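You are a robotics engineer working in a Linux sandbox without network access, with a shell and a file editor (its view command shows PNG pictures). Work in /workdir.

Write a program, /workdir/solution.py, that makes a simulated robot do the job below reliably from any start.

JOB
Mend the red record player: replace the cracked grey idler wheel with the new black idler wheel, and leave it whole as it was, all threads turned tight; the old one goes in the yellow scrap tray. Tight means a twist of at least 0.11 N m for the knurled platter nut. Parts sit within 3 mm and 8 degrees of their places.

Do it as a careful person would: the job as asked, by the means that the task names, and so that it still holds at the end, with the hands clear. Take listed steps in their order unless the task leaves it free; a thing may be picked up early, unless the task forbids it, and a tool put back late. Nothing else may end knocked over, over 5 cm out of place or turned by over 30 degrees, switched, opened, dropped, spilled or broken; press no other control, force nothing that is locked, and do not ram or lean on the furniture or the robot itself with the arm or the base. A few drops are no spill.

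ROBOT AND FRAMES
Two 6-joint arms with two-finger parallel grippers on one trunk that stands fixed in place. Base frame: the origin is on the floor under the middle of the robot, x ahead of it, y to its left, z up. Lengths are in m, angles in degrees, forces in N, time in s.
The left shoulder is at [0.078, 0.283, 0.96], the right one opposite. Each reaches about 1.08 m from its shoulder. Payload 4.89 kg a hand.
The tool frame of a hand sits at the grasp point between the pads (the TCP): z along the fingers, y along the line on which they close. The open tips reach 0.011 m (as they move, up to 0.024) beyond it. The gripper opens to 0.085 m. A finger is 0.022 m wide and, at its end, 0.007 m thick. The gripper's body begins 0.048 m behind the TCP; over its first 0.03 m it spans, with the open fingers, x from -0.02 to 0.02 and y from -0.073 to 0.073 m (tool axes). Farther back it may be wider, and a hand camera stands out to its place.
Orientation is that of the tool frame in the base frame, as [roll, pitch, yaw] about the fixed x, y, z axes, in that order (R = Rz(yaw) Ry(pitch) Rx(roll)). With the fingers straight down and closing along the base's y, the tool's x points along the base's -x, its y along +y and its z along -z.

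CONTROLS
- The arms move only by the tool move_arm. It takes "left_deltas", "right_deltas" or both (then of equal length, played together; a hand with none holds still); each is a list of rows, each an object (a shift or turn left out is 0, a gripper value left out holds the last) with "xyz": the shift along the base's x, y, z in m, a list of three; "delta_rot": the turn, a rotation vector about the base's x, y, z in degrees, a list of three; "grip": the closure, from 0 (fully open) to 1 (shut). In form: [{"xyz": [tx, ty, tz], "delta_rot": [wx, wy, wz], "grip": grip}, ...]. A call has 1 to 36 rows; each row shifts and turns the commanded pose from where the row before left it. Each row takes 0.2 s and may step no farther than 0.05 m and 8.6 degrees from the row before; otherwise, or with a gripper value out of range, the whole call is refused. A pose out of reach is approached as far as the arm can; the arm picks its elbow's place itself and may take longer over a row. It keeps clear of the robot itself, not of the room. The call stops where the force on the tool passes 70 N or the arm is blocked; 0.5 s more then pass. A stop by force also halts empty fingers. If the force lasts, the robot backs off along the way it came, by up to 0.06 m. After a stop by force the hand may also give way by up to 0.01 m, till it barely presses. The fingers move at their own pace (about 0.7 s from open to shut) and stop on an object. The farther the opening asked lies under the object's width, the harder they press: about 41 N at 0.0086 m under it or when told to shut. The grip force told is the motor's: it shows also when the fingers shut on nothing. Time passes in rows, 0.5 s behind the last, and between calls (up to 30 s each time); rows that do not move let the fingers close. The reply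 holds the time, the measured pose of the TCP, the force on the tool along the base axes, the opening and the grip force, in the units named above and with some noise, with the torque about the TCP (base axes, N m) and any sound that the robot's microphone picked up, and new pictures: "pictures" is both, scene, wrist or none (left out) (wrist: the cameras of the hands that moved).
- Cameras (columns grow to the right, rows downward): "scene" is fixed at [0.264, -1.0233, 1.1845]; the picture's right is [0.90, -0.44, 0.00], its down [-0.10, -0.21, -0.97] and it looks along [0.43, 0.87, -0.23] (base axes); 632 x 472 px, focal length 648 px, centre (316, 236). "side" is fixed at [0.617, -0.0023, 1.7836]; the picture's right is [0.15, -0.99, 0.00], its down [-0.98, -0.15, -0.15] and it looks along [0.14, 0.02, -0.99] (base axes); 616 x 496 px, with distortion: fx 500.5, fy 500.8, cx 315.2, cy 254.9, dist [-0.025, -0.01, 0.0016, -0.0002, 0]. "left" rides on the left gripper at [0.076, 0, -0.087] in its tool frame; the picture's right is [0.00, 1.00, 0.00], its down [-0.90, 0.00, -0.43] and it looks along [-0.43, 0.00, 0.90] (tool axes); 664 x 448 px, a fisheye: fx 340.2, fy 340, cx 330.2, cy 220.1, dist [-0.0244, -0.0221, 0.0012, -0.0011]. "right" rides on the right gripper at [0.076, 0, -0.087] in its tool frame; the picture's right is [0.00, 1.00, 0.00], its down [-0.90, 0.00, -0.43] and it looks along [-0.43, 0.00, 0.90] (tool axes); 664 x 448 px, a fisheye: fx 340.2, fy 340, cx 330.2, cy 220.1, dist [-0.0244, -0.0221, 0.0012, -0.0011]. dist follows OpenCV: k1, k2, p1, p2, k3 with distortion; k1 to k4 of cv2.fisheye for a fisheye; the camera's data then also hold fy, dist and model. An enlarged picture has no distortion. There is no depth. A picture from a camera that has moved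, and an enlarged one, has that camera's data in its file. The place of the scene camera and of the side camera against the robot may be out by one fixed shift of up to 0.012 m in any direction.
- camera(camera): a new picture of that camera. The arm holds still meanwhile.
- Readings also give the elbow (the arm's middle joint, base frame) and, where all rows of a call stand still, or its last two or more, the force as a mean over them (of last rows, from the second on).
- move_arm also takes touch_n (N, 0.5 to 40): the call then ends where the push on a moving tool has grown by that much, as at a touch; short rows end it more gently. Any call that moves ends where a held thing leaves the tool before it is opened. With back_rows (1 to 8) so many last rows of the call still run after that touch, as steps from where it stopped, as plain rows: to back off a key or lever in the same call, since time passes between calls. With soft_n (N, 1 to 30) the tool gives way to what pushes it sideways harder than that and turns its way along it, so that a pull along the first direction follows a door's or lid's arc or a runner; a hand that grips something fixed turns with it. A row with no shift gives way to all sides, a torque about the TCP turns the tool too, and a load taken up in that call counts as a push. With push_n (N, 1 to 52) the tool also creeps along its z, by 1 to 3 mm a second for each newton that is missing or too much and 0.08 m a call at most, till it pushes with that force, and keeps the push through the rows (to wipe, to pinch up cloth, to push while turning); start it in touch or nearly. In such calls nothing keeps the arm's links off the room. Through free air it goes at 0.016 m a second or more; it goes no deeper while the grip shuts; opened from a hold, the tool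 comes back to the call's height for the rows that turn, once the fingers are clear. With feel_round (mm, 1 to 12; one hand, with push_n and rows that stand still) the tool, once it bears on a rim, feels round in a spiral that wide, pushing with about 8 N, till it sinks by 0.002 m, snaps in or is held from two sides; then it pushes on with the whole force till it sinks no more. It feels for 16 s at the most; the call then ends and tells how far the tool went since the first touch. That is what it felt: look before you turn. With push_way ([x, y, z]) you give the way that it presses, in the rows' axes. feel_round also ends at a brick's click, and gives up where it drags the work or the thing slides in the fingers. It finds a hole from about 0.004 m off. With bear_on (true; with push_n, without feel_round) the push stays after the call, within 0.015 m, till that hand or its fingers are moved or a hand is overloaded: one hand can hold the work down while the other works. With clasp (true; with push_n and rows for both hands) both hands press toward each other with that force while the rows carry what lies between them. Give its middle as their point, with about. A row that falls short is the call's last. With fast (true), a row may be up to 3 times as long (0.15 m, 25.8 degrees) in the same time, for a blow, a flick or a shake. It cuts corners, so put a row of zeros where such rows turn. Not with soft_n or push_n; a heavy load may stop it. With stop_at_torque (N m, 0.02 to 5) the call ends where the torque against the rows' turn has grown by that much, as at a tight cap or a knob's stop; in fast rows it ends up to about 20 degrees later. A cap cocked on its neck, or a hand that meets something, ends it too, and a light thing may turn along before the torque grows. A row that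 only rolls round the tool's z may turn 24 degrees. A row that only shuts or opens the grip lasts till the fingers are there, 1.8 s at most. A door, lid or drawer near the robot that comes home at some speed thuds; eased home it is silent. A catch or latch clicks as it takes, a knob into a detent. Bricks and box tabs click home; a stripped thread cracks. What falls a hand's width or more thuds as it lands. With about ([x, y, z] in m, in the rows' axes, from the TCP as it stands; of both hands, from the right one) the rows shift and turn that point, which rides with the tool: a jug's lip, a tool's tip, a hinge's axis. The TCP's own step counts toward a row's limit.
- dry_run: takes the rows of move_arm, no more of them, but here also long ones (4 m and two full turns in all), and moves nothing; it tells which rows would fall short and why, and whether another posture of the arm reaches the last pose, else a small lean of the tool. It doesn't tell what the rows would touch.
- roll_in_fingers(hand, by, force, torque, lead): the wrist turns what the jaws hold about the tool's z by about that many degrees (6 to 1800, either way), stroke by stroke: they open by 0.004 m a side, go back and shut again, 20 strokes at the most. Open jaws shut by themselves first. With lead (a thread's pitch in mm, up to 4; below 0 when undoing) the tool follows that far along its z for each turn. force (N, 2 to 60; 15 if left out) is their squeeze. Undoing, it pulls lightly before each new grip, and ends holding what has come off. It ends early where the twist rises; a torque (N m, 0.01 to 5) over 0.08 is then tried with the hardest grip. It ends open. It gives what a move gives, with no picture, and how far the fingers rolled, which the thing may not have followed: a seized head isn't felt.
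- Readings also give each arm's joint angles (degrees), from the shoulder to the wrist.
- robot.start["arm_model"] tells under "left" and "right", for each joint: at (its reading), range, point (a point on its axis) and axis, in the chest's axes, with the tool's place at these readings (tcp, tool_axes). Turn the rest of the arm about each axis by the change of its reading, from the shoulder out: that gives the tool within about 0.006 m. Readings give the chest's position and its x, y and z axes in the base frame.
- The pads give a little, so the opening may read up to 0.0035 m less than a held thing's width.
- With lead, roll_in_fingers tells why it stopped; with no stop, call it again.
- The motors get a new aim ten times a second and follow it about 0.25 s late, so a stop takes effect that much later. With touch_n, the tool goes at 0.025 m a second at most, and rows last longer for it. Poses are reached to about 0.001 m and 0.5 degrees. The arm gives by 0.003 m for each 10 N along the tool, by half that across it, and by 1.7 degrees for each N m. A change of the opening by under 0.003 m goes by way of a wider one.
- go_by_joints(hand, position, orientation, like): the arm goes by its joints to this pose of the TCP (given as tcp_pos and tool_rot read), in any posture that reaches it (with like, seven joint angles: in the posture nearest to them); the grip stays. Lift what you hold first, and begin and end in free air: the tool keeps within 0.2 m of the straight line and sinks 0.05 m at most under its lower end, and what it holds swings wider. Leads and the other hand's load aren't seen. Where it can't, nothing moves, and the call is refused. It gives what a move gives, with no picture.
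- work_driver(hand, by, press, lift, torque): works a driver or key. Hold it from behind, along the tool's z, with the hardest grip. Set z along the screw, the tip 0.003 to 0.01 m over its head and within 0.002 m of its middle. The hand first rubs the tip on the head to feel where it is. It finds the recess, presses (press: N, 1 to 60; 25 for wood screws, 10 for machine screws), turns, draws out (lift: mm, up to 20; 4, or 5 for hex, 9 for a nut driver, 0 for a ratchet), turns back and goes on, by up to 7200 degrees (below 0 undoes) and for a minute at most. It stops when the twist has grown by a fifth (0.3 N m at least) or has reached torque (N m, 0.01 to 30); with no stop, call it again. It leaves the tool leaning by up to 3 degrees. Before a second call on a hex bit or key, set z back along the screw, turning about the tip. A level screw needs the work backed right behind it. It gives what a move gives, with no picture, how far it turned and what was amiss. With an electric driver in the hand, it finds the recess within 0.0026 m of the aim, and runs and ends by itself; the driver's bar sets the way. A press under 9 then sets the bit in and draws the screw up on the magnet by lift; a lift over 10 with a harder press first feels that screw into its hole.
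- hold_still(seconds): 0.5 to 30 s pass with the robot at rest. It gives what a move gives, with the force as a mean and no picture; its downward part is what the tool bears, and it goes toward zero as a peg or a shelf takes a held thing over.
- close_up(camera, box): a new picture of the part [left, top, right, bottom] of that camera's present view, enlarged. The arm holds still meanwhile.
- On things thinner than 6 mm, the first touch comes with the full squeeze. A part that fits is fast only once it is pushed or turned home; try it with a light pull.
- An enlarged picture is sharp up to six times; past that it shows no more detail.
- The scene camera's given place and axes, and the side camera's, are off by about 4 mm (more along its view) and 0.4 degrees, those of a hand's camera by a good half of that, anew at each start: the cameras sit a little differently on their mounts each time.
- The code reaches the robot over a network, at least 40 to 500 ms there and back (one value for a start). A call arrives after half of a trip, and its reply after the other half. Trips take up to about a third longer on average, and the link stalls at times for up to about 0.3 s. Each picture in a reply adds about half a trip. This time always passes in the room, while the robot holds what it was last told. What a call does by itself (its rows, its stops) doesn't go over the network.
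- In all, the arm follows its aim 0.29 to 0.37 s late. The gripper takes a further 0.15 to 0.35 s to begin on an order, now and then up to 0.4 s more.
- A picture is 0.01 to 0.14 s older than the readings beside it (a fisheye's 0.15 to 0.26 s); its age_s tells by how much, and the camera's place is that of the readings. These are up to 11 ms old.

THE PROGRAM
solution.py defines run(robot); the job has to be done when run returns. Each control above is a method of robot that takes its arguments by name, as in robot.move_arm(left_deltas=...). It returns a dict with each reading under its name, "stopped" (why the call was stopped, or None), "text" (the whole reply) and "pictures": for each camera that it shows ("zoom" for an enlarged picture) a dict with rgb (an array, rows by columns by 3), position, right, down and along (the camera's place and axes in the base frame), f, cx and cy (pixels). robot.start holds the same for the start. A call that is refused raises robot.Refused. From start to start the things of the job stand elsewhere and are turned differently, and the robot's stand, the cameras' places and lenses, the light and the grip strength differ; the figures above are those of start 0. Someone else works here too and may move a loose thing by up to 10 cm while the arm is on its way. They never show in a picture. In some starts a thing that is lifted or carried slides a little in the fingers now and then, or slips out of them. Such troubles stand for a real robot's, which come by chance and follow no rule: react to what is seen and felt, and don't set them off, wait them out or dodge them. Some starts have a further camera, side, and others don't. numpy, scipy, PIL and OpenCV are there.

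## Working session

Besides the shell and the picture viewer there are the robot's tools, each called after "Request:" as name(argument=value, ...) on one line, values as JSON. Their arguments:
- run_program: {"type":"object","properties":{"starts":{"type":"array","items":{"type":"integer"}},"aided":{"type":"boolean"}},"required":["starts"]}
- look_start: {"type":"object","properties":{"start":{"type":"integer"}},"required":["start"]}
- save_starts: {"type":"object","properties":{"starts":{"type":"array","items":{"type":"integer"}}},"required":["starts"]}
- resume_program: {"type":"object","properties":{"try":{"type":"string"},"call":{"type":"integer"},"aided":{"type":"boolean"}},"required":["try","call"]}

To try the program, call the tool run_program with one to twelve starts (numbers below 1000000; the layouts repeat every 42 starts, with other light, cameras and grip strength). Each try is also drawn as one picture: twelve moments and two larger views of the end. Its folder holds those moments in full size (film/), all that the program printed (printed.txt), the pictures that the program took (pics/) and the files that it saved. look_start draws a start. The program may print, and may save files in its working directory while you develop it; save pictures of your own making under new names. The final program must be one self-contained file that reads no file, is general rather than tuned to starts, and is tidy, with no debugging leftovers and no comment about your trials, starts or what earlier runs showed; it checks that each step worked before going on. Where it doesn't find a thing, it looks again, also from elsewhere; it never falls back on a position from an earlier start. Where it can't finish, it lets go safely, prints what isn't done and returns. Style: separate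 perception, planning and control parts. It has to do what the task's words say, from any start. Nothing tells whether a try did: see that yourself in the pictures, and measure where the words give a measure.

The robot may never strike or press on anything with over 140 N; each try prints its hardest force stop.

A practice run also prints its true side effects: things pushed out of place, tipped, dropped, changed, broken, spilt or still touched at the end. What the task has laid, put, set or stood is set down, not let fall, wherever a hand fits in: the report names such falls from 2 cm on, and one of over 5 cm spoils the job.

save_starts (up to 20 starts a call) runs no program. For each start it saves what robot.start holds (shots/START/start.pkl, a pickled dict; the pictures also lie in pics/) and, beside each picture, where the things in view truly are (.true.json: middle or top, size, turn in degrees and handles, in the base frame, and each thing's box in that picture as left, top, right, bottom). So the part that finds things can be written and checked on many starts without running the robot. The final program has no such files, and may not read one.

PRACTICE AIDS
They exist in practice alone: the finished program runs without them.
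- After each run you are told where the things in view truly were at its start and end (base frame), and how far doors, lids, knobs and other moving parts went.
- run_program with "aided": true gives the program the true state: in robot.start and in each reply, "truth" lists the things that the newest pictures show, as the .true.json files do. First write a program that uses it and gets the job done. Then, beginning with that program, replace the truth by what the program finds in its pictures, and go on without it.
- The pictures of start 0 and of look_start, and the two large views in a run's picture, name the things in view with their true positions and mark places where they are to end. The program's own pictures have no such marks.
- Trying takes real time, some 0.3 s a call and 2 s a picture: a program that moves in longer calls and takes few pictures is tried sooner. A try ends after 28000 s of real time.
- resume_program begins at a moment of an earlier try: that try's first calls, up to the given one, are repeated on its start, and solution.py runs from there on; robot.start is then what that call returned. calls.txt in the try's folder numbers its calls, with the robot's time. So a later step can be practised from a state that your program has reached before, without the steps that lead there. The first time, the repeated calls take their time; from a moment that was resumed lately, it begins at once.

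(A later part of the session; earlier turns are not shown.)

```bash
cd /workdir && cat src/30_perception.py
```

```text
# =============================================================================
# Perception
# =============================================================================

MIN_SUPPORT = 0.55


class View:
    """A picture with its camera. trim corrects the camera's place and axes, in its own axes."""

    def __init__(self, picture, trim=np.zeros(6)):
        self.picture = picture
        self.rgb = np.ascontiguousarray(picture['rgb'])
        told = Rotation.from_matrix(np.array([picture[k] for k in ('right', 'down', 'along')], float).T)
        self.position = np.array(picture['position'], float) + told.apply(trim[:3])
        self.axes = (told * Rotation.from_rotvec(trim[3:])).as_matrix()
        self.focal = np.array([picture['f'], picture.get('fy', picture['f'])], float)
        self.centre = np.array([picture['cx'], picture['cy']], float)
        self.fisheye = picture['dist'] if picture.get('model') == 'fisheye' else None

    def project_local(self, local):
        xy, z = local[..., :2], local[..., 2:]
        if self.fisheye is None:
            flat, ahead = xy / np.maximum(z, 1e-6), z > 0
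        else:
            r = np.linalg.norm(xy, axis=-1, keepdims=True) + 1e-12
            angle = np.arctan2(r, z)
            flat = xy / r * angle * np.polyval([*self.fisheye[::-1], 1.0], angle ** 2)
            ahead = angle < 0.97
        return np.where(ahead, flat * self.focal + self.centre, -1e4)

    def project(self, points):
        return self.project_local((np.asarray(points, float) - self.position) @ self.axes)

    def shows(self, points):
        pixels = self.project(points)
        return np.all((pixels >= 1) & (pixels <= np.array(self.rgb.shape[1::-1]) - 2), axis=-1)

    def sample(self, points):
        """The colours at a two-dimensional array of points; black outside the picture."""
        pixels = self.project(points).astype(np.float32)
        return cv2.remap(self.rgb.astype(np.float32), pixels[..., 0], pixels[..., 1], cv2.INTER_LINEAR)

    def pixel_size(self, point):
        return float(np.linalg.norm(point - self.position) / self.focal[0])


def plane_grid(centre, axis, half, step):
    u, v = across(axis)
    ticks = np.arange(-round(half / step), round(half / step) + 1) * step
    return centre + ticks[None, :, None] * u + ticks[:, None, None] * v


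def ring_directions(view, pose, ring, count):
    """Outward directions along the stretch of a ring that the camera sees."""
    u, v = across(pose.axis)
    angles = np.linspace(0, 2 * np.pi, count, endpoint=False)[:, None]
    out = np.cos(angles) * u + np.sin(angles) * v
    to_camera = view.position - pose.top
    facing = out @ unit(to_camera - (to_camera @ pose.axis) * pose.axis + 1e-9 * u)
    return out[{'all': facing > -2, 'near': facing > 0.3, 'far': facing < 0.1}[ring.side]]


def ring_map(view, rings, pose, half, step):
    """How well the rings match the picture's edges, for each place around a pose."""
    grid = plane_grid(pose.top, pose.axis, half + max(r.radius for r in rings) + 2 * step, step)
    basis = np.array(across(pose.axis)).T
    blur = max(1.0, 0.7 * view.pixel_size(pose.top) / step)
    total, weight, fields = 0.0, 0.0, {}
    for ring in rings:
        if ring.depth not in fields:
            points = grid - ring.depth * pose.axis
            image = cv2.GaussianBlur(np.sqrt(view.sample(points) + 4.0), (0, 0), blur)
            gx, gy = (cv2.Sobel(image, cv2.CV_32F, *order) / 8 for order in ((1, 0), (0, 1)))
            inside = cv2.erode(view.shows(points).astype(np.uint8), np.ones((7, 7), np.uint8))
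            scale = inside / ((gx * gx + gy * gy).sum(2) + (0.25 / blur) ** 2)
            fields[ring.depth] = ((gx * gx - gy * gy).sum(2) * scale, (2 * gx * gy).sum(2) * scale)
        out = ring_directions(view, pose, ring, 720) @ basis
        size = int(np.ceil(ring.radius / step)) + 1
        cells = tuple(np.round(out[:, ::-1] * ring.radius / step).astype(int).T + size)
        share = np.sqrt(ring.radius)
        for layer, wanted in zip(fields[ring.depth], (out[:, 0] ** 2 - out[:, 1] ** 2, 2 * out[:, 0] * out[:, 1])):
            kernel = np.zeros((2 * size + 1,) * 2, np.float32)
            np.add.at(kernel, cells, wanted * share)
            total = total + cv2.filter2D(layer.astype(np.float32), -1, kernel, borderType=cv2.BORDER_CONSTANT)
        weight += share * len(out)
    keep = round(half / step)
    window = (slice(len(grid) // 2 - keep, len(grid) // 2 + keep + 1),) * 2
    return total[window] / weight, grid[window]


def ring_peaks(view, rings, pose, half, step, count=1, allowed=None):
    """The best matches around a pose, as (score, pose); allowed tells which points may be taken."""
    score, grid = ring_map(view, rings, pose, half, step)
    if allowed:
        score[~allowed(grid)] = -1
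    peaks = []
    for _ in range(count):
        cell = np.unravel_index(np.argmax(score), score.shape)
        peaks.append((float(score[cell]), Pose(grid[cell], pose.axis)))
        score[np.linalg.norm(grid - grid[cell], axis=-1) < rings[0].radius] = -1
    return peaks


def ring_edges(view, pose, ring, span):
    """The edge next to a ring, all round: rays in the camera's axes, offsets and contrasts."""
    out = ring_directions(view, pose, ring, 96)
    offsets = np.linspace(-span, span, 41)
    points = pose.top - ring.depth * pose.axis + out[:, None] * (ring.radius + offsets)[None, :, None]
    spacing = offsets[1] - offsets[0]
    blur = max(0.00012, view.pixel_size(pose.top))
    image = cv2.GaussianBlur(view.sample(points) ** 0.8, (0, 1), blur / spacing, borderType=cv2.BORDER_REPLICATE)
    slope = np.linalg.norm(np.gradient(image, axis=1), axis=2) * blur / spacing
    best = np.argmax(slope * np.exp(-0.7 * (offsets / span) ** 2), axis=1)
    rows = np.arange(len(out))
    edge = points[rows, best]
    shown = view.shows(edge)
    rays = (edge - view.position) @ view.axes
    return rays[shown], offsets[best][shown], slope[rows, best][shown]


def ring_support(view, rings, pose):
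    """The share of the rings along which an edge is seen where the pose puts it."""
    slack = max(0.0003, 1.2 * view.pixel_size(pose.top))
    found = expected = 0.0
    for ring in rings:
        _, offsets, contrast = ring_edges(view, pose, ring, 4 * slack)
        found += np.sqrt(ring.radius) * np.sum((np.abs(offsets) <= slack) & (contrast > 0.8))
        expected += np.sqrt(ring.radius) * len(ring_directions(view, pose, ring, 96))
    return found / expected


def edge_misfits(view, pose, ring, rays, span):
    """Softened distances of edge points from a ring, scaled so that a ring counts as one reading."""
    centre = pose.top - ring.depth * pose.axis
    rays = rays @ view.axes.T
    hits = view.position + rays * ((centre - view.position) @ pose.axis / (rays @ pose.axis))[:, None]
    soft = max(span / 4, view.pixel_size(centre))
    misses = (np.linalg.norm(hits - centre, axis=1) - ring.radius) / soft
    return np.sign(misses) * np.sqrt(np.log1p(misses ** 2)) * soft / max(0.0003, 2 * view.pixel_size(centre))


def fit_pose(pictures, trim, rings, start, rise=0.0, tilt=0.0, calibrate=False):
    """Fit a part's pose to its edges in the pictures; gives the pose, its support and the trim.

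    rise (m) and tilt (degrees) are how far the start may be off along and against its
    axis. With calibrate, the camera's trim is fitted as well.
    """
    u, v = across(start.axis)
    spread = np.array([0.005, 0.005, rise, *[np.radians(tilt)] * 2, *[0.0025] * 3, *[0.004] * 3])
    spread[5:] *= calibrate
    free = spread > 0

    def unpack(x):
        p = np.zeros(len(spread))
        p[free] = x * spread[free]
        pose = Pose(start.top + p[0] * u + p[1] * v + p[2] * start.axis, unit(start.axis + p[3] * u + p[4] * v))
        return pose, trim + p[5:]

    x = np.zeros(free.sum())
    fixed_views = [View(picture, trim) for picture in pictures]

    def views_with(new_trim):
        return [View(picture, new_trim) for picture in pictures] if calibrate else fixed_views

    for span in (0.002, 0.0012, 0.0008, 0.0008):
        pose, new_trim = unpack(x)
        edges = []
        for index, view in enumerate(views_with(new_trim)):
            for ring in rings:
                rays, _, contrast = ring_edges(view, pose, ring, max(span, 2.5 * view.pixel_size(pose.top)))
                edges.append((index, ring, rays[contrast > 0.8]))

        def misfits(y):
            pose, new_trim = unpack(y)
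            views = views_with(new_trim)
            return np.concatenate([y, *(edge_misfits(views[i], pose, ring, rays, span) for i, ring, rays in edges)])

        x = least_squares(misfits, x, diff_step=1e-4, max_nfev=25).x
    pose, new_trim = unpack(x)
    return pose, min(ring_support(view, rings, pose) for view in views_with(new_trim)), new_trim


def calibrate_camera(pictures, trim, part, start, rise, tilt):
    """Fit a part's pose and the camera's trim to pictures taken with the hand turned several ways."""
    sighted = [ring_peaks(View(picture, trim), part.rings, start, 0.012, 0.0004)[0][1] for picture in pictures]
    rays = [View(picture, trim).axes.T @ (pose.top - View(picture, trim).position)
            for picture, pose in zip(pictures, sighted)]

    def misses(x):
        top = start.top + [x[0], x[1], 0.0]
        views = [View(picture, trim + np.append(x[2:], np.zeros(3))) for picture in pictures]
        return np.concatenate([0.1 * x[2:], *(np.cross(unit(view.axes @ ray), top - view.position)
                                             for view, ray in zip(views, rays))])

    x = least_squares(misses, np.zeros(5), x_scale=0.001).x
    return fit_pose(pictures, trim + np.append(x[2:], np.zeros(3)), part.rings,
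                    start.shifted([x[0], x[1], 0.0]), rise, tilt, calibrate=True)


def band_colour(view, pose, inner, outer, depth=0.0):
    out = ring_directions(view, pose, Ring(outer), 48)
    points = pose.top - depth * pose.axis + out[:, None] * np.linspace(inner, outer, 4)[None, :, None]
    return np.median(view.sample(points).reshape(-1, 3), axis=0) + 1.0


def has_colours_of(part, view, pose):
    if part is PLATTER:
        mat = band_colour(view, pose, 0.024, 0.030, PLATTER_MAT.depth)
        return mat[1] < 1.12 * mat[0] and mat.max() < 1.6 * mat.min()
    if part is CAP:
        face = band_colour(view, pose, 0.001, 0.006)
        return face.max() < 1.4 * face.min()
    face = band_colour(view, pose, 0.006, 0.011)
    brass = face[2] < 0.7 * face[0] or face[0] > 200
    if part is NUT:
        return brass
    tyre = band_colour(view, pose, 0.0172, 0.0205)
    if part is NEW_WHEEL:
        return brass and tyre[:2].sum() < 0.75 * face[:2].sum()
    return tyre[1:].sum() > 0.95 * face[1:].sum() and face[2] < 0.95 * face[0] and tyre[1] < 1.15 * tyre[0]


def follow_part(picture, trim, part, expected, half, rise, tilt):
    """The pose of a part that is near where it is expected in an enlarged picture, or None."""
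    _, start = ring_peaks(View(picture, trim), part.rings, expected, half, 0.0003)[0]
    pose, support, _ = fit_pose([picture], trim, part.rings, start, rise, tilt)
    return pose if support > MIN_SUPPORT else None


def best_fit(picture, trim, part, guesses):
    """The best fitting pose of a part, starting from guesses that may be tilted wrongly, or None."""
    view = View(picture, trim)
    starts = [ring_peaks(view, part.rings, guess, 0.010, 0.0005)[0][1] for guess in guesses]
    pose, support, _ = max((fit_pose([picture], trim, part.rings, start, 0.004, 8.0) for start in starts),
                           key=lambda fit: fit[1] - 0.002 * angle_between(fit[0].axis, guesses[0].axis))
    return pose if support > MIN_SUPPORT else None


def recognise_part(picture, trim, part, guess):
    """The pose of a part, flat or tilted, if the enlarged picture shows that part and no other; else None."""
    tilted = [Pose(guess.top, leaning(direction, 18)) for direction in range(0, 360, 60)]
    pose = best_fit(picture, trim, part, [guess, *tilted])
    return pose if pose and has_colours_of(part, View(picture, trim), pose) else None


def find_held_part(picture, trim, part, expected, closing):
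    """The pose of a part between the pads, where it can slide, and turn about the closing line; or None."""
    pose = follow_part(picture, trim, part, expected, 0.003, 0.0, 4.0)
    if pose and np.linalg.norm(pose.top - expected.top) < 0.0014 and angle_between(pose.axis, expected.axis) < 4:
        return Pose(pose.top, expected.axis)
    turns = [Rotation.from_rotvec(tilt * closing, degrees=True) for tilt in (0, -12, 12, -24, 24)]
    return best_fit(picture, trim, part, [Pose(expected.top, turn.apply(expected.axis)) for turn in turns])


def spot_candidates(view, part, heights, allowed):
    """Places in a wide picture where a part may lie with its top at one of these heights, best first."""
    rings = (PLATTER_MAT, part.rings[0]) if part is PLATTER else part.rings
    found = []
    for z in heights:
        ahead = view.position + view.axes[:, 2] * (z - view.position[2]) / view.axes[2, 2]
        half = min(0.32, 1.1 * (view.position[2] - z))
        step = 0.0015 if part is PLATTER else 0.001
        found += [(score, pose) for score, pose in ring_peaks(view, rings, Pose(ahead), half, step, 12, allowed)
                  if score > 0.2 and has_colours_of(part, view, pose)]
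    kept = []
    for _, pose in sorted(found, key=lambda peak: -peak[0]):
        if all(np.linalg.norm(view.project(pose.top) - view.project(other.top)) > 8 for other in kept):
            kept.append(pose)
    return kept


def find_player_yaw(view, spindle, level):
    """The turn at which the pale deck's outline, set against its dark case, fits best."""
    along = np.linspace(-0.95, 0.95, 40)
    outline = np.concatenate([np.stack([along, np.full(40, s)], 1)[:, ::order] for s in (-1, 1) for order in (1, -1)])
    outward = np.where(np.abs(outline) == 1, outline, 0.0)
    edge = DECK_CENTRE + outline * DECK_HALF
    yaws = np.arange(-180.0, 180.0)
    inner, outer = (view.sample(np.array([Layout(spindle, yaw).point(edge + gap * outward, level + DECK_HEIGHT)
                                          for yaw in yaws])) + 10.0 for gap in (-0.005, 0.004))
    pale = inner[..., 1] < 1.15 * inner[..., 0]
    score = (np.clip(np.log(inner[..., 1] / outer[..., 1]), 0.0, 0.6) * pale).mean(1)
    return float(yaws[np.argmax(score)])


def find_tray(view, level):
    """The tray's middle and turn, from its yellow outline, or None."""
    step, z = 0.002, level + TRAY_HEIGHT / 2
    grid = plane_grid(at_height(view.position + [0.1, 0.0, 0.0], z), UP, 0.4, step)
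    red, green, blue = np.moveaxis(view.sample(grid) + 1.0, -1, 0)
    yellow = ((np.minimum(red, green) - blue) / np.maximum(red, green) > 0.42) & (green > 0.62 * red)
    yellow = cv2.morphologyEx(yellow.astype(np.uint8), cv2.MORPH_CLOSE, np.ones((3, 3), np.uint8))
    for contour in sorted(cv2.findContours(yellow, cv2.RETR_EXTERNAL, cv2.CHAIN_APPROX_SIMPLE)[0],
                          key=lambda c: -cv2.contourArea(cv2.convexHull(c)))[:3]:
        corners = cv2.boxPoints(cv2.minAreaRect(contour)) * step @ np.array(across(UP)) + grid[0, 0]
        centre = corners.mean(0)
        parallax = (centre - view.position) / (view.position[2] - z) * TRAY_HEIGHT * [1, 1, 0]
        sides = [corners[1] - corners[0], corners[2] - corners[1]]
        sizes = [np.linalg.norm(side) - abs(parallax @ unit(side + 1e-9)) for side in sides]
        if np.all(np.abs(np.sort(sizes)[::-1] - 2 * TRAY_HALF) < 0.014):
            return Layout(centre, bearing(sides[int(np.argmax(sizes))]))
    return None


def bare_bench(view, points):
    """Which points of a grid on the bench are seen to be its bare green mat."""
    red, green, _ = np.moveaxis(cv2.blur(view.rgb, (3, 3)).astype(np.float32) + 3.0, -1, 0)
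    greenness = np.log(green / red)[green > 30]
    if np.sum(greenness > 0.1) < 500:
        return np.zeros(points.shape[:2], bool)
    limit = np.median(greenness[greenness > 0.1]) * 0.45
    red, green, _ = np.moveaxis(view.sample(points) + 3.0, -1, 0)
    return (np.log(green / red) > limit) & (green > 30)
```

```bash
cd /workdir && cat src/40_planning.py src/50_control.py
```

```text
# =============================================================================
# Planning
# =============================================================================

ARM_BASE = {'left': np.array([0.06, 0.42, 0.96]), 'right': np.array([0.06, -0.42, 0.96])}
ARM_OFFSET = {'left': 0.134, 'right': -0.134}
ARM_STRETCH, WRIST_LINK, WRIST_TO_TCP, WRIST_ROLL = 0.8126, 0.100, 0.242, 165.0
FULL_OPENING, FINGER_HALF_WIDTH, FINGER_ROOM = 0.085, 0.011, 0.014
FINGERS_DOWN = Rotation.from_euler('xyz', [180, 0, 180], degrees=True)
CAMERA_PLACE = np.array([0.076, 0.0, -0.087])
CLEAR_SIGHT = unit([-0.2, 0.0, 1.0])
HOVER = 0.035
GRID_STEP = 0.004


def swing(axis):
    """The shortest turn that takes the vertical to this axis."""
    return Rotation.from_rotvec(np.cross(UP, axis) / np.sinc(angle_between(UP, axis) / 180))


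def tool_rotation(yaw, axis=UP):
    """Fingers pointing against the axis; at a yaw of 0 they close along the base's y."""
    return swing(axis) * Rotation.from_euler('z', yaw, degrees=True) * FINGERS_DOWN


def yaw_and_axis(rotation):
    axis = -rotation.apply(UP)
    return bearing((swing(axis).inv() * rotation).apply([-1.0, 0.0, 0.0])), axis


def frames_between(start, goal, shares):
    """Poses on the way between two; the yaw never passes the back, where the wrist has its stop."""
    (yaw0, axis0), (yaw1, axis1) = yaw_and_axis(start.rotation), yaw_and_axis(goal.rotation)
    return [Frame(start.position + share * (goal.position - start.position),
                  tool_rotation(yaw0 + share * (yaw1 - yaw0), unit(axis0 + share * (axis1 - axis0))))
            for share in shares]


def backed_off(frame, distance=HOVER):
    return frame.shifted(-distance * frame.rotation.apply(UP))


def outward(side, point):
    return bearing(point - ARM_BASE[side])


def reaches(side, frame, spare=0.0):
    yaw, axis = yaw_and_axis(frame.rotation)
    wrist = frame.position + WRIST_TO_TCP * axis - ARM_BASE[side]
    radial = np.sqrt(max(wrist[:2] @ wrist[:2] - ARM_OFFSET[side] ** 2, 0.01))
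    plane = bearing(wrist) + np.degrees(np.arctan2(ARM_OFFSET[side], radial))
    link = unit(np.cross(heading(plane + 90), axis))
    stretch = np.linalg.norm(radial * heading(plane) + wrist[2] * UP - WRIST_LINK * link)
    return stretch <= ARM_STRETCH - spare and abs(yaw - plane) <= WRIST_ROLL


def tip_reach(gap):
    """How far the fingertips stand beyond the TCP at an opening."""
    return float(np.sqrt(0.0575 ** 2 - (gap / 2 - 0.0055) ** 2)) - 0.033


def fingertip_points(gap):
    return np.array([(x * FINGER_HALF_WIDTH, side * (gap / 2 + y), tip_reach(gap))
                     for x in (-1, -0.5, 0, 0.5, 1) for y in (0.0, 0.007) for side in (-1, 1)])


def hand_points(gap):
    """The low corners of fingers, knuckles, palm and camera, in the tool's axes."""
    sections = ((0.014, gap / 2 + 0.020, tip_reach(gap) - 0.036), (0.020, gap / 2 + 0.031, -0.048))
    upper = [(i * x, side * y, z) for x, y, z in sections for i in (-1, 0, 1) for side in (-1, 1)]
    camera = [(0.092, y, -0.079) for y in (-0.018, 0.0, 0.018)]
    return np.vstack([fingertip_points(gap), upper, camera])


def underside_points(part, pose):
    u, v = across(pose.axis)
    ticks = np.linspace(-1, 1, 9)
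    return np.array([pose.top - part.height * pose.axis + part.radius * (a * u + b * v)
                     for a in ticks for b in ticks if np.hypot(a, b) < 1.05])


def top_above_support(part, axis):
    """How high the middle of a part's top is over the surface that its lowest edge rests on."""
    return part.height * axis[2] + part.radius * np.hypot(axis[0], axis[1])


def planned_hold(part, lean=0.0):
    """A part's pose in the tool's axes when it is taken with the fingers leaning so far."""
    turn = Rotation.from_euler('y', lean, degrees=True)
    inset = np.interp(lean, (0, 20), (FINGER_HALF_WIDTH, 0.005))
    low_corner = np.array([FINGER_HALF_WIDTH, 0.0, tip_reach(part.width)])
    return Pose(low_corner - turn.apply([inset, 0.0, part.bite]), turn.apply(-UP))


def frame_for(hold, pose, yaw):
    """The pose of the tool that brings a held part to a pose."""
    rotation = tool_rotation(yaw, pose.axis) * swing(-hold.axis).inv()
    return Frame(pose.top - rotation.apply(hold.top), rotation)


class Bench:
    """What is known about the bench and the things on it."""

    def __init__(self):
        self.level = NOMINAL_BENCH_HEIGHT
        self.grid = plane_grid(np.array([0.85, 0.1, self.level]), UP, 0.7, GRID_STEP)
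        self.bare = np.zeros(self.grid.shape[:2], bool)
        self.player = self.pin = self.tray = None
        self.places = {}
        self.last_seen = {}
        self.false_alarms = []

    @property
    def work_yaw(self):
        """The hand's yaw at which the fingers pass between the idler wheel and its neighbours."""
        return self.player.yaw % 180 - 90

    def seat(self, part):
        pin = self.player.point(IDLER_PIN) if self.pin is None else self.pin
        return Pose(at_height(self.player.origin if part in (NUT, PLATTER) else pin, self.level + part.seat))

    def is_on_seat(self, part, pose):
        seat = self.seat(part)
        return flat_distance(pose.top, seat.top) < 0.005 and pose.top[2] > seat.top[2] - 0.004

    def is_in_tray(self, point):
        return bool(np.all(np.abs(self.tray.local(point)) < TRAY_HALF))

    def forget(self, part, where):
        self.places.pop(part, None)
        self.last_seen[part] = where

    def cells(self, points):
        index = np.clip(np.round((points - self.grid[0, 0]) / GRID_STEP).astype(int), 0, len(self.grid) - 1)
        return index[..., 1], index[..., 0]

    def is_bare(self, points):
        return self.bare[self.cells(points)]

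    def may_hold_part(self, points):
        """Which points lie over the bench, within an arm's reach, and have not misled before."""
        solid = cv2.morphologyEx(self.bare.astype(np.uint8), cv2.MORPH_OPEN, np.ones((5, 5), np.uint8))
        outline = np.zeros_like(solid)
        if solid.any():
            cv2.fillConvexPoly(outline, cv2.convexHull(cv2.findNonZero(solid)), 1)

        def distance(point):
            return np.linalg.norm(self.grid[..., :2] - point[:2], axis=-1)

        allowed = (outline > 0) & (np.minimum(*map(distance, ARM_BASE.values())) < 1.07)
        for point in self.false_alarms:
            allowed &= distance(point) > 0.012
        return allowed[self.cells(points)]

    def rule_out(self, point, radius):
        self.bare &= np.linalg.norm(self.grid[..., :2] - point[:2], axis=-1) > radius

    def surface(self, points, margin=0.0, without=None):
        """The height of the highest known thing within the margin of each point."""
        def within(offsets, half, rounding):
            return np.linalg.norm(np.maximum(np.abs(offsets) - half, 0.0), axis=-1) <= rounding + margin

        shapes = []
        if self.player:
            local = self.player.local(points)
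            shapes += [(within(local - centre, half, rounding), self.level + top)
                       for centre, half, rounding, top in PLAYER_BLOCKS]
        if self.tray:
            local = self.tray.local(points)
            walls = np.any(np.abs(local) > TRAY_HALF - TRAY_FLOOR - margin, axis=-1)
            shapes.append((within(local, TRAY_HALF, 0.0), self.level + np.where(walls, TRAY_HEIGHT, TRAY_FLOOR)))
        for part, pose in self.places.items():
            if part is not without:
                offsets = points[..., :2] - pose.top[:2]
                shoulder = PLATTER_MAT.depth if part is PLATTER else 0.0
                shapes += [(within(offsets, 0.0, part.width / 2), pose.top[2]),
                           (within(offsets, 0.0, part.radius), pose.top[2] - shoulder)]
        return np.max([np.full(points.shape[:-1], self.level), *(inside * top for inside, top in shapes)], axis=0)

    def clearance(self, frame, tool_points, margin, without=None):
        points = frame.position + frame.rotation.apply(tool_points)
        return float(np.min(points[:, 2] - self.surface(points, margin, without)))

    def free_spots(self, radius, near):
        """Places with bare bench for this radius around, nearest first."""
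        free = self.bare & (self.surface(self.grid) <= self.level)
        room = cv2.distanceTransform(free.astype(np.uint8), cv2.DIST_L2, 5) * GRID_STEP
        spots = self.grid[::3, ::3][room[::3, ::3] >= radius]
        return spots[np.argsort(np.linalg.norm(spots[:, :2] - near[:2], axis=1))]

    def resting(self, part, seen, camera):
        """A seen pose, moved along the line of sight onto the surface that it lies on."""
        pose = seen if seen.tilt > 5 else Pose(seen.top)
        lift = top_above_support(part, pose.axis)
        supports = [self.level, self.level + BOARD_HEIGHT, self.seat(part).top[2] - lift,
                    *self.surface(underside_points(part, pose), without=part)]
        z = min(supports, key=lambda support: abs(support + lift - pose.top[2])) + lift
        if abs(z - pose.top[2]) > 0.005:
            return pose
        return Pose(camera + (pose.top - camera) * (z - camera[2]) / (pose.top[2] - camera[2]), pose.axis)


def plan_route(bench, start, goal, tool_points):
    """Waypoints that lead up, over and down, no higher than the things on the way ask for."""
    frames = frames_between(start, goal, np.linspace(0, 1, 40))
    floor = bench.level + BOARD_HEIGHT
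    height = 0.010 + max(max(frame.position[2] - bench.clearance(frame, tool_points, 0.015),
                             floor - frame.rotation.apply(tool_points)[:, 2].min()) for frame in frames)
    rise, fall = (height - frame.position[2] for frame in (start, goal))
    return [*([start.shifted(rise * UP)] if rise > 0.002 else []),
            *([goal.shifted(fall * UP)] if fall > 0.002 else []), goal]


def plan_view(side, target, distance):
    """A pose of the tool from which its camera sees the target clear of the fingers, or None."""
    yaw = outward(side, target)
    for lean in range(0, 45, 5):
        rotation = tool_rotation(yaw, leaning(yaw, lean))
        frame = Frame(target - rotation.apply(CAMERA_PLACE + distance * CLEAR_SIGHT), rotation)
        if reaches(side, frame, 0.01):
            return frame
    return None


def plan_grasp(bench, side, part, pose, leans, best_yaw):
    """The most upright pose of the tool that takes a part without meeting anything else, or None."""
    gap = part.width + FINGER_ROOM
    points = np.vstack([hand_points(gap), hand_points(part.width)])
    on_bench = pose.tilt < 5 and pose.top[2] < bench.level + part.height + 0.004
    options = []
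    for lean in leans:
        for turn in range(-120, 121, 10):
            frame = frame_for(planned_hold(part, lean), pose, best_yaw + turn)
            if not (reaches(side, frame) and reaches(side, backed_off(frame))):
                continue
            overlap = max(0.0, -bench.clearance(frame, points, 0.003, without=part))
            tips = frame.position + frame.rotation.apply(fingertip_points(gap))
            clutter = 1 - bench.is_bare(tips).mean() if on_bench else 0.0
            slant = angle_between(yaw_and_axis(frame.rotation)[1], UP)
            if overlap < 0.004 and slant < 50:
                options.append((0.5 * slant + 0.5 * lean + 0.1 * abs(turn) + 10000 * overlap + 120 * clutter, frame))
    return min(options, key=lambda option: option[0])[1] if options else None


def plan_parking(bench, side, part, hold, near):
    """A pose of the tool that stands a held part on free bench where the left hand can take it, or None."""
    points = hand_points(part.width + FINGER_ROOM)
    spare = 0.02 if side == 'left' else 0.005

    def standing(side, hold, spot):
        yaw = bench.work_yaw if side == 'left' else outward(side, spot)
        frame = frame_for(hold, Pose(at_height(spot, bench.level + part.height)), yaw)
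        frame = frame.shifted(max(0.0, bench.level - frame.to_base(Pose(points)).top[:, 2].min()) * UP)
        works = (reaches(side, frame, spare) and reaches(side, frame.shifted(0.08 * UP), spare)
                 and bench.clearance(frame, points, 0.010) > -0.001)
        return frame if works else None

    for spot in bench.free_spots(max(part.radius, 0.022) + 0.022, near):
        frame = standing('left', planned_hold(part), spot) and standing(side, hold, spot)
        if frame:
            return frame
    return None


def plan_fetch(bench, part, pose):
    """A grasp for the right hand with which it can also set the part down for the left one, or None."""
    leans = [0, 10, 20, 30, 38]
    while leans and plan_parking(bench, 'right', part, planned_hold(part, leans[0]), pose.top) is None:
        leans.pop(0)
    return plan_grasp(bench, 'right', part, pose, leans, outward('right', pose.top))


def plan_scrapping(bench, side, part, hold):
    """A pose of the tool that lays a held part on the tray's floor, as flat and central as it can, or None."""
    points = hand_points(part.width + FINGER_ROOM)
    out = outward(side, bench.tray.origin)
    options = [(slant, (x, y), turn) for slant in range(0, 31, 6) for turn in range(-60, 61, 15)
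               for x in (-0.022, -0.011, 0.0, 0.011, 0.022) for y in (-0.014, 0.0, 0.014)]
    for slant, offset, turn in sorted(options, key=lambda o: o[0] + 600 * np.hypot(*o[1]) + 0.03 * abs(o[2])):
        axis = leaning(out, slant)
        top = bench.tray.point(offset, bench.level + TRAY_FLOOR + top_above_support(part, axis))
        frame = frame_for(hold, Pose(top, axis), out + turn)
        if (reaches(side, frame, 0.003) and reaches(side, frame.shifted(0.08 * UP), 0.003)
                and bench.clearance(frame, points, 0.007) > -0.003):
            return frame
    return None


def plan_search(bench, near):
    """Points on the bench to look at, beginning where a thing was last seen."""
    points = [np.array([x, y, bench.level]) for x in (0.72, 0.95) for y in np.arange(-0.4, 0.7, 0.2)]
    return [at_height(near, bench.level), *sorted(points, key=lambda point: flat_distance(point, near))]


# =============================================================================
# Control
# =============================================================================

MAX_ROWS = 36
STILL = {}


class Trouble(Exception):
    """A step did not work out; another attempt may."""


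class Dropped(Trouble):
    """A part has left the fingers."""


def row(shift=(0.0, 0.0, 0.0), turn=(0.0, 0.0, 0.0)):
    return {'xyz': [float(v) for v in shift], 'delta_rot': [float(v) for v in turn]}


def grip_row(gap):
    return {'grip': float(np.clip(1 - gap / FULL_OPENING, 0.0, 1.0))}


def roll_rows(degrees, step):
    count = int(np.ceil(abs(degrees) / step))
    return [{'delta_rot': [0.0, 0.0, degrees / count]}] * count


def leg_rows(start, goal, step):
    """Rows from one pose to another that speed up and slow down gently."""
    (yaw0, axis0), (yaw1, axis1) = yaw_and_axis(start.rotation), yaw_and_axis(goal.rotation)
    turn = 1.1 * abs(yaw1 - yaw0) + angle_between(axis0, axis1)
    count = int(max(np.linalg.norm(goal.position - start.position) / step, turn / 8.2)) + 1
    speeds = np.array([0.25, 0.65, *[1.0] * (count - 1), 0.65, 0.25] if count > 1 else [0.5, 0.5])
    frames = [start, *frames_between(start, goal, np.cumsum(speeds) / speeds.sum())]
    return [row(b.position - a.position, (b.rotation * a.rotation.inv()).as_rotvec(degrees=True))
            for a, b in zip(frames, frames[1:])]


class Arm:
    """One arm with its hand and camera. hold is the pose of the held part in the tool's axes."""

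    def __init__(self, robot, side):
        self.robot, self.side, self.reading = robot, side, robot.start
        self.aim = self.first_frame = self.frame
        self.first_view = View(robot.start['pictures'][side])
        self.trim = np.zeros(6)
        self.part = self.hold = None

    def read(self, name):
        return self.reading[f'{self.side}_{name}']

    @property
    def frame(self):
        return Frame(np.array(self.read('tcp_pos')), Rotation.from_euler('xyz', self.read('tool_rot'), degrees=True))

    @property
    def gap(self):
        return self.read('finger_gap')

    @property
    def held_pose(self):
        return self.frame.to_base(self.hold)

    def heard(self, sound):
        return any(line.startswith('heard') and sound in line for line in self.reading['text'].splitlines())

    def send(self, rows, **options):
        """Run rows and keep track of the commanded pose; tells whether the call was stopped."""
        self.reading = self.robot.move_arm(**{f'{self.side}_deltas': rows}, **options)
        position, rotation = self.aim.position, self.aim.rotation
        for step in rows:
            position = position + step.get('xyz', 0.0)
            rotation = Rotation.from_rotvec(step.get('delta_rot', np.zeros(3)), degrees=True) * rotation
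        miss, twist = self.frame.position - position, (self.frame.rotation * rotation.inv()).as_rotvec()
        share = 0.3 if np.linalg.norm(miss) < 0.004 and np.linalg.norm(twist) < 0.03 else 1.0
        if self.reading['stopped'] and 'touch_n' in options:
            way = unit(rows[0]['xyz'])
            miss, twist, share = (miss @ way) * way, 0.0 * twist, 1.0
        elif self.reading['stopped'] or 'push_n' in options:
            share = 1.0
        self.aim = Frame(position + share * miss, Rotation.from_rotvec(share * twist) * rotation)
        if self.part and self.gap < self.part.width - 0.006:
            raise Dropped(f'the {self.part.name} slipped out of the fingers')
        return bool(self.reading['stopped'])

    def move(self, *waypoints, gap=None, pause=0):
        """Go through poses in free air; with a gap the fingers are set on the way."""
        step = 0.035 if self.part else 0.048
        rows = [r for start, goal in zip((self.aim, *waypoints), waypoints) for r in leg_rows(start, goal, step)]
        rows += [STILL] * pause
        if gap is not None and abs(gap - self.gap) > 0.003:
            rows[0] = {**rows[0], **grip_row(gap)}
        for first in range(0, len(rows), MAX_ROWS):
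            if self.send(rows[first:first + MAX_ROWS]):
                raise Trouble(f'the {self.side} arm was stopped on its way')
        if np.linalg.norm(self.frame.position - waypoints[-1].position) > 0.004:
            self.send(leg_rows(self.aim, waypoints[-1], step) + [STILL] * pause)
        if np.linalg.norm(self.frame.position - waypoints[-1].position) > 0.008:
            raise Trouble(f'the {self.side} arm fell short of its goal')

    def touch(self, shift, force, step=0.0015):
        """Move slowly until the push has grown by the force; tells whether it has."""
        count = int(np.clip(np.ceil(np.linalg.norm(shift) / step), 1, MAX_ROWS))
        return self.send([row(shift / count)] * count, touch_n=force)

    def grasp(self, part, pose):
        """Shut the fingers on a part that lies between them at this pose."""
        self.send([grip_row(0.0), STILL])
        if abs(self.gap - part.width) > 0.003:
            raise Trouble(f'the fingers did not shut on the {part.name}')
        hold = self.frame.to_tool(pose)
        self.part, self.hold = part, Pose(hold.top * [1, 0, 1], unit(hold.axis * [1, 0, 1]))

    def release(self):
        gap = self.gap + FINGER_ROOM
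        self.part = self.hold = None
        self.send([grip_row(gap)])

    def picture(self):
        return self.robot.camera(camera=self.side)['pictures'][self.side]

    def close_up(self, point, radius):
        """An enlarged picture of what lies within the radius of a point."""
        point = self.first_frame.to_base(self.frame.to_tool(Pose(point))).top
        size = np.array(self.first_view.rgb.shape[1::-1])
        half = min(max(radius / self.first_view.pixel_size(point), 30.0), size[1] / 2 - 1)
        centre = np.clip(self.first_view.project(point), half, size - 1 - half)
        box = [int(v) for v in (*(centre - half), *(centre + half))]
        return self.robot.close_up(camera=self.side, box=box)['pictures']['zoom']
```

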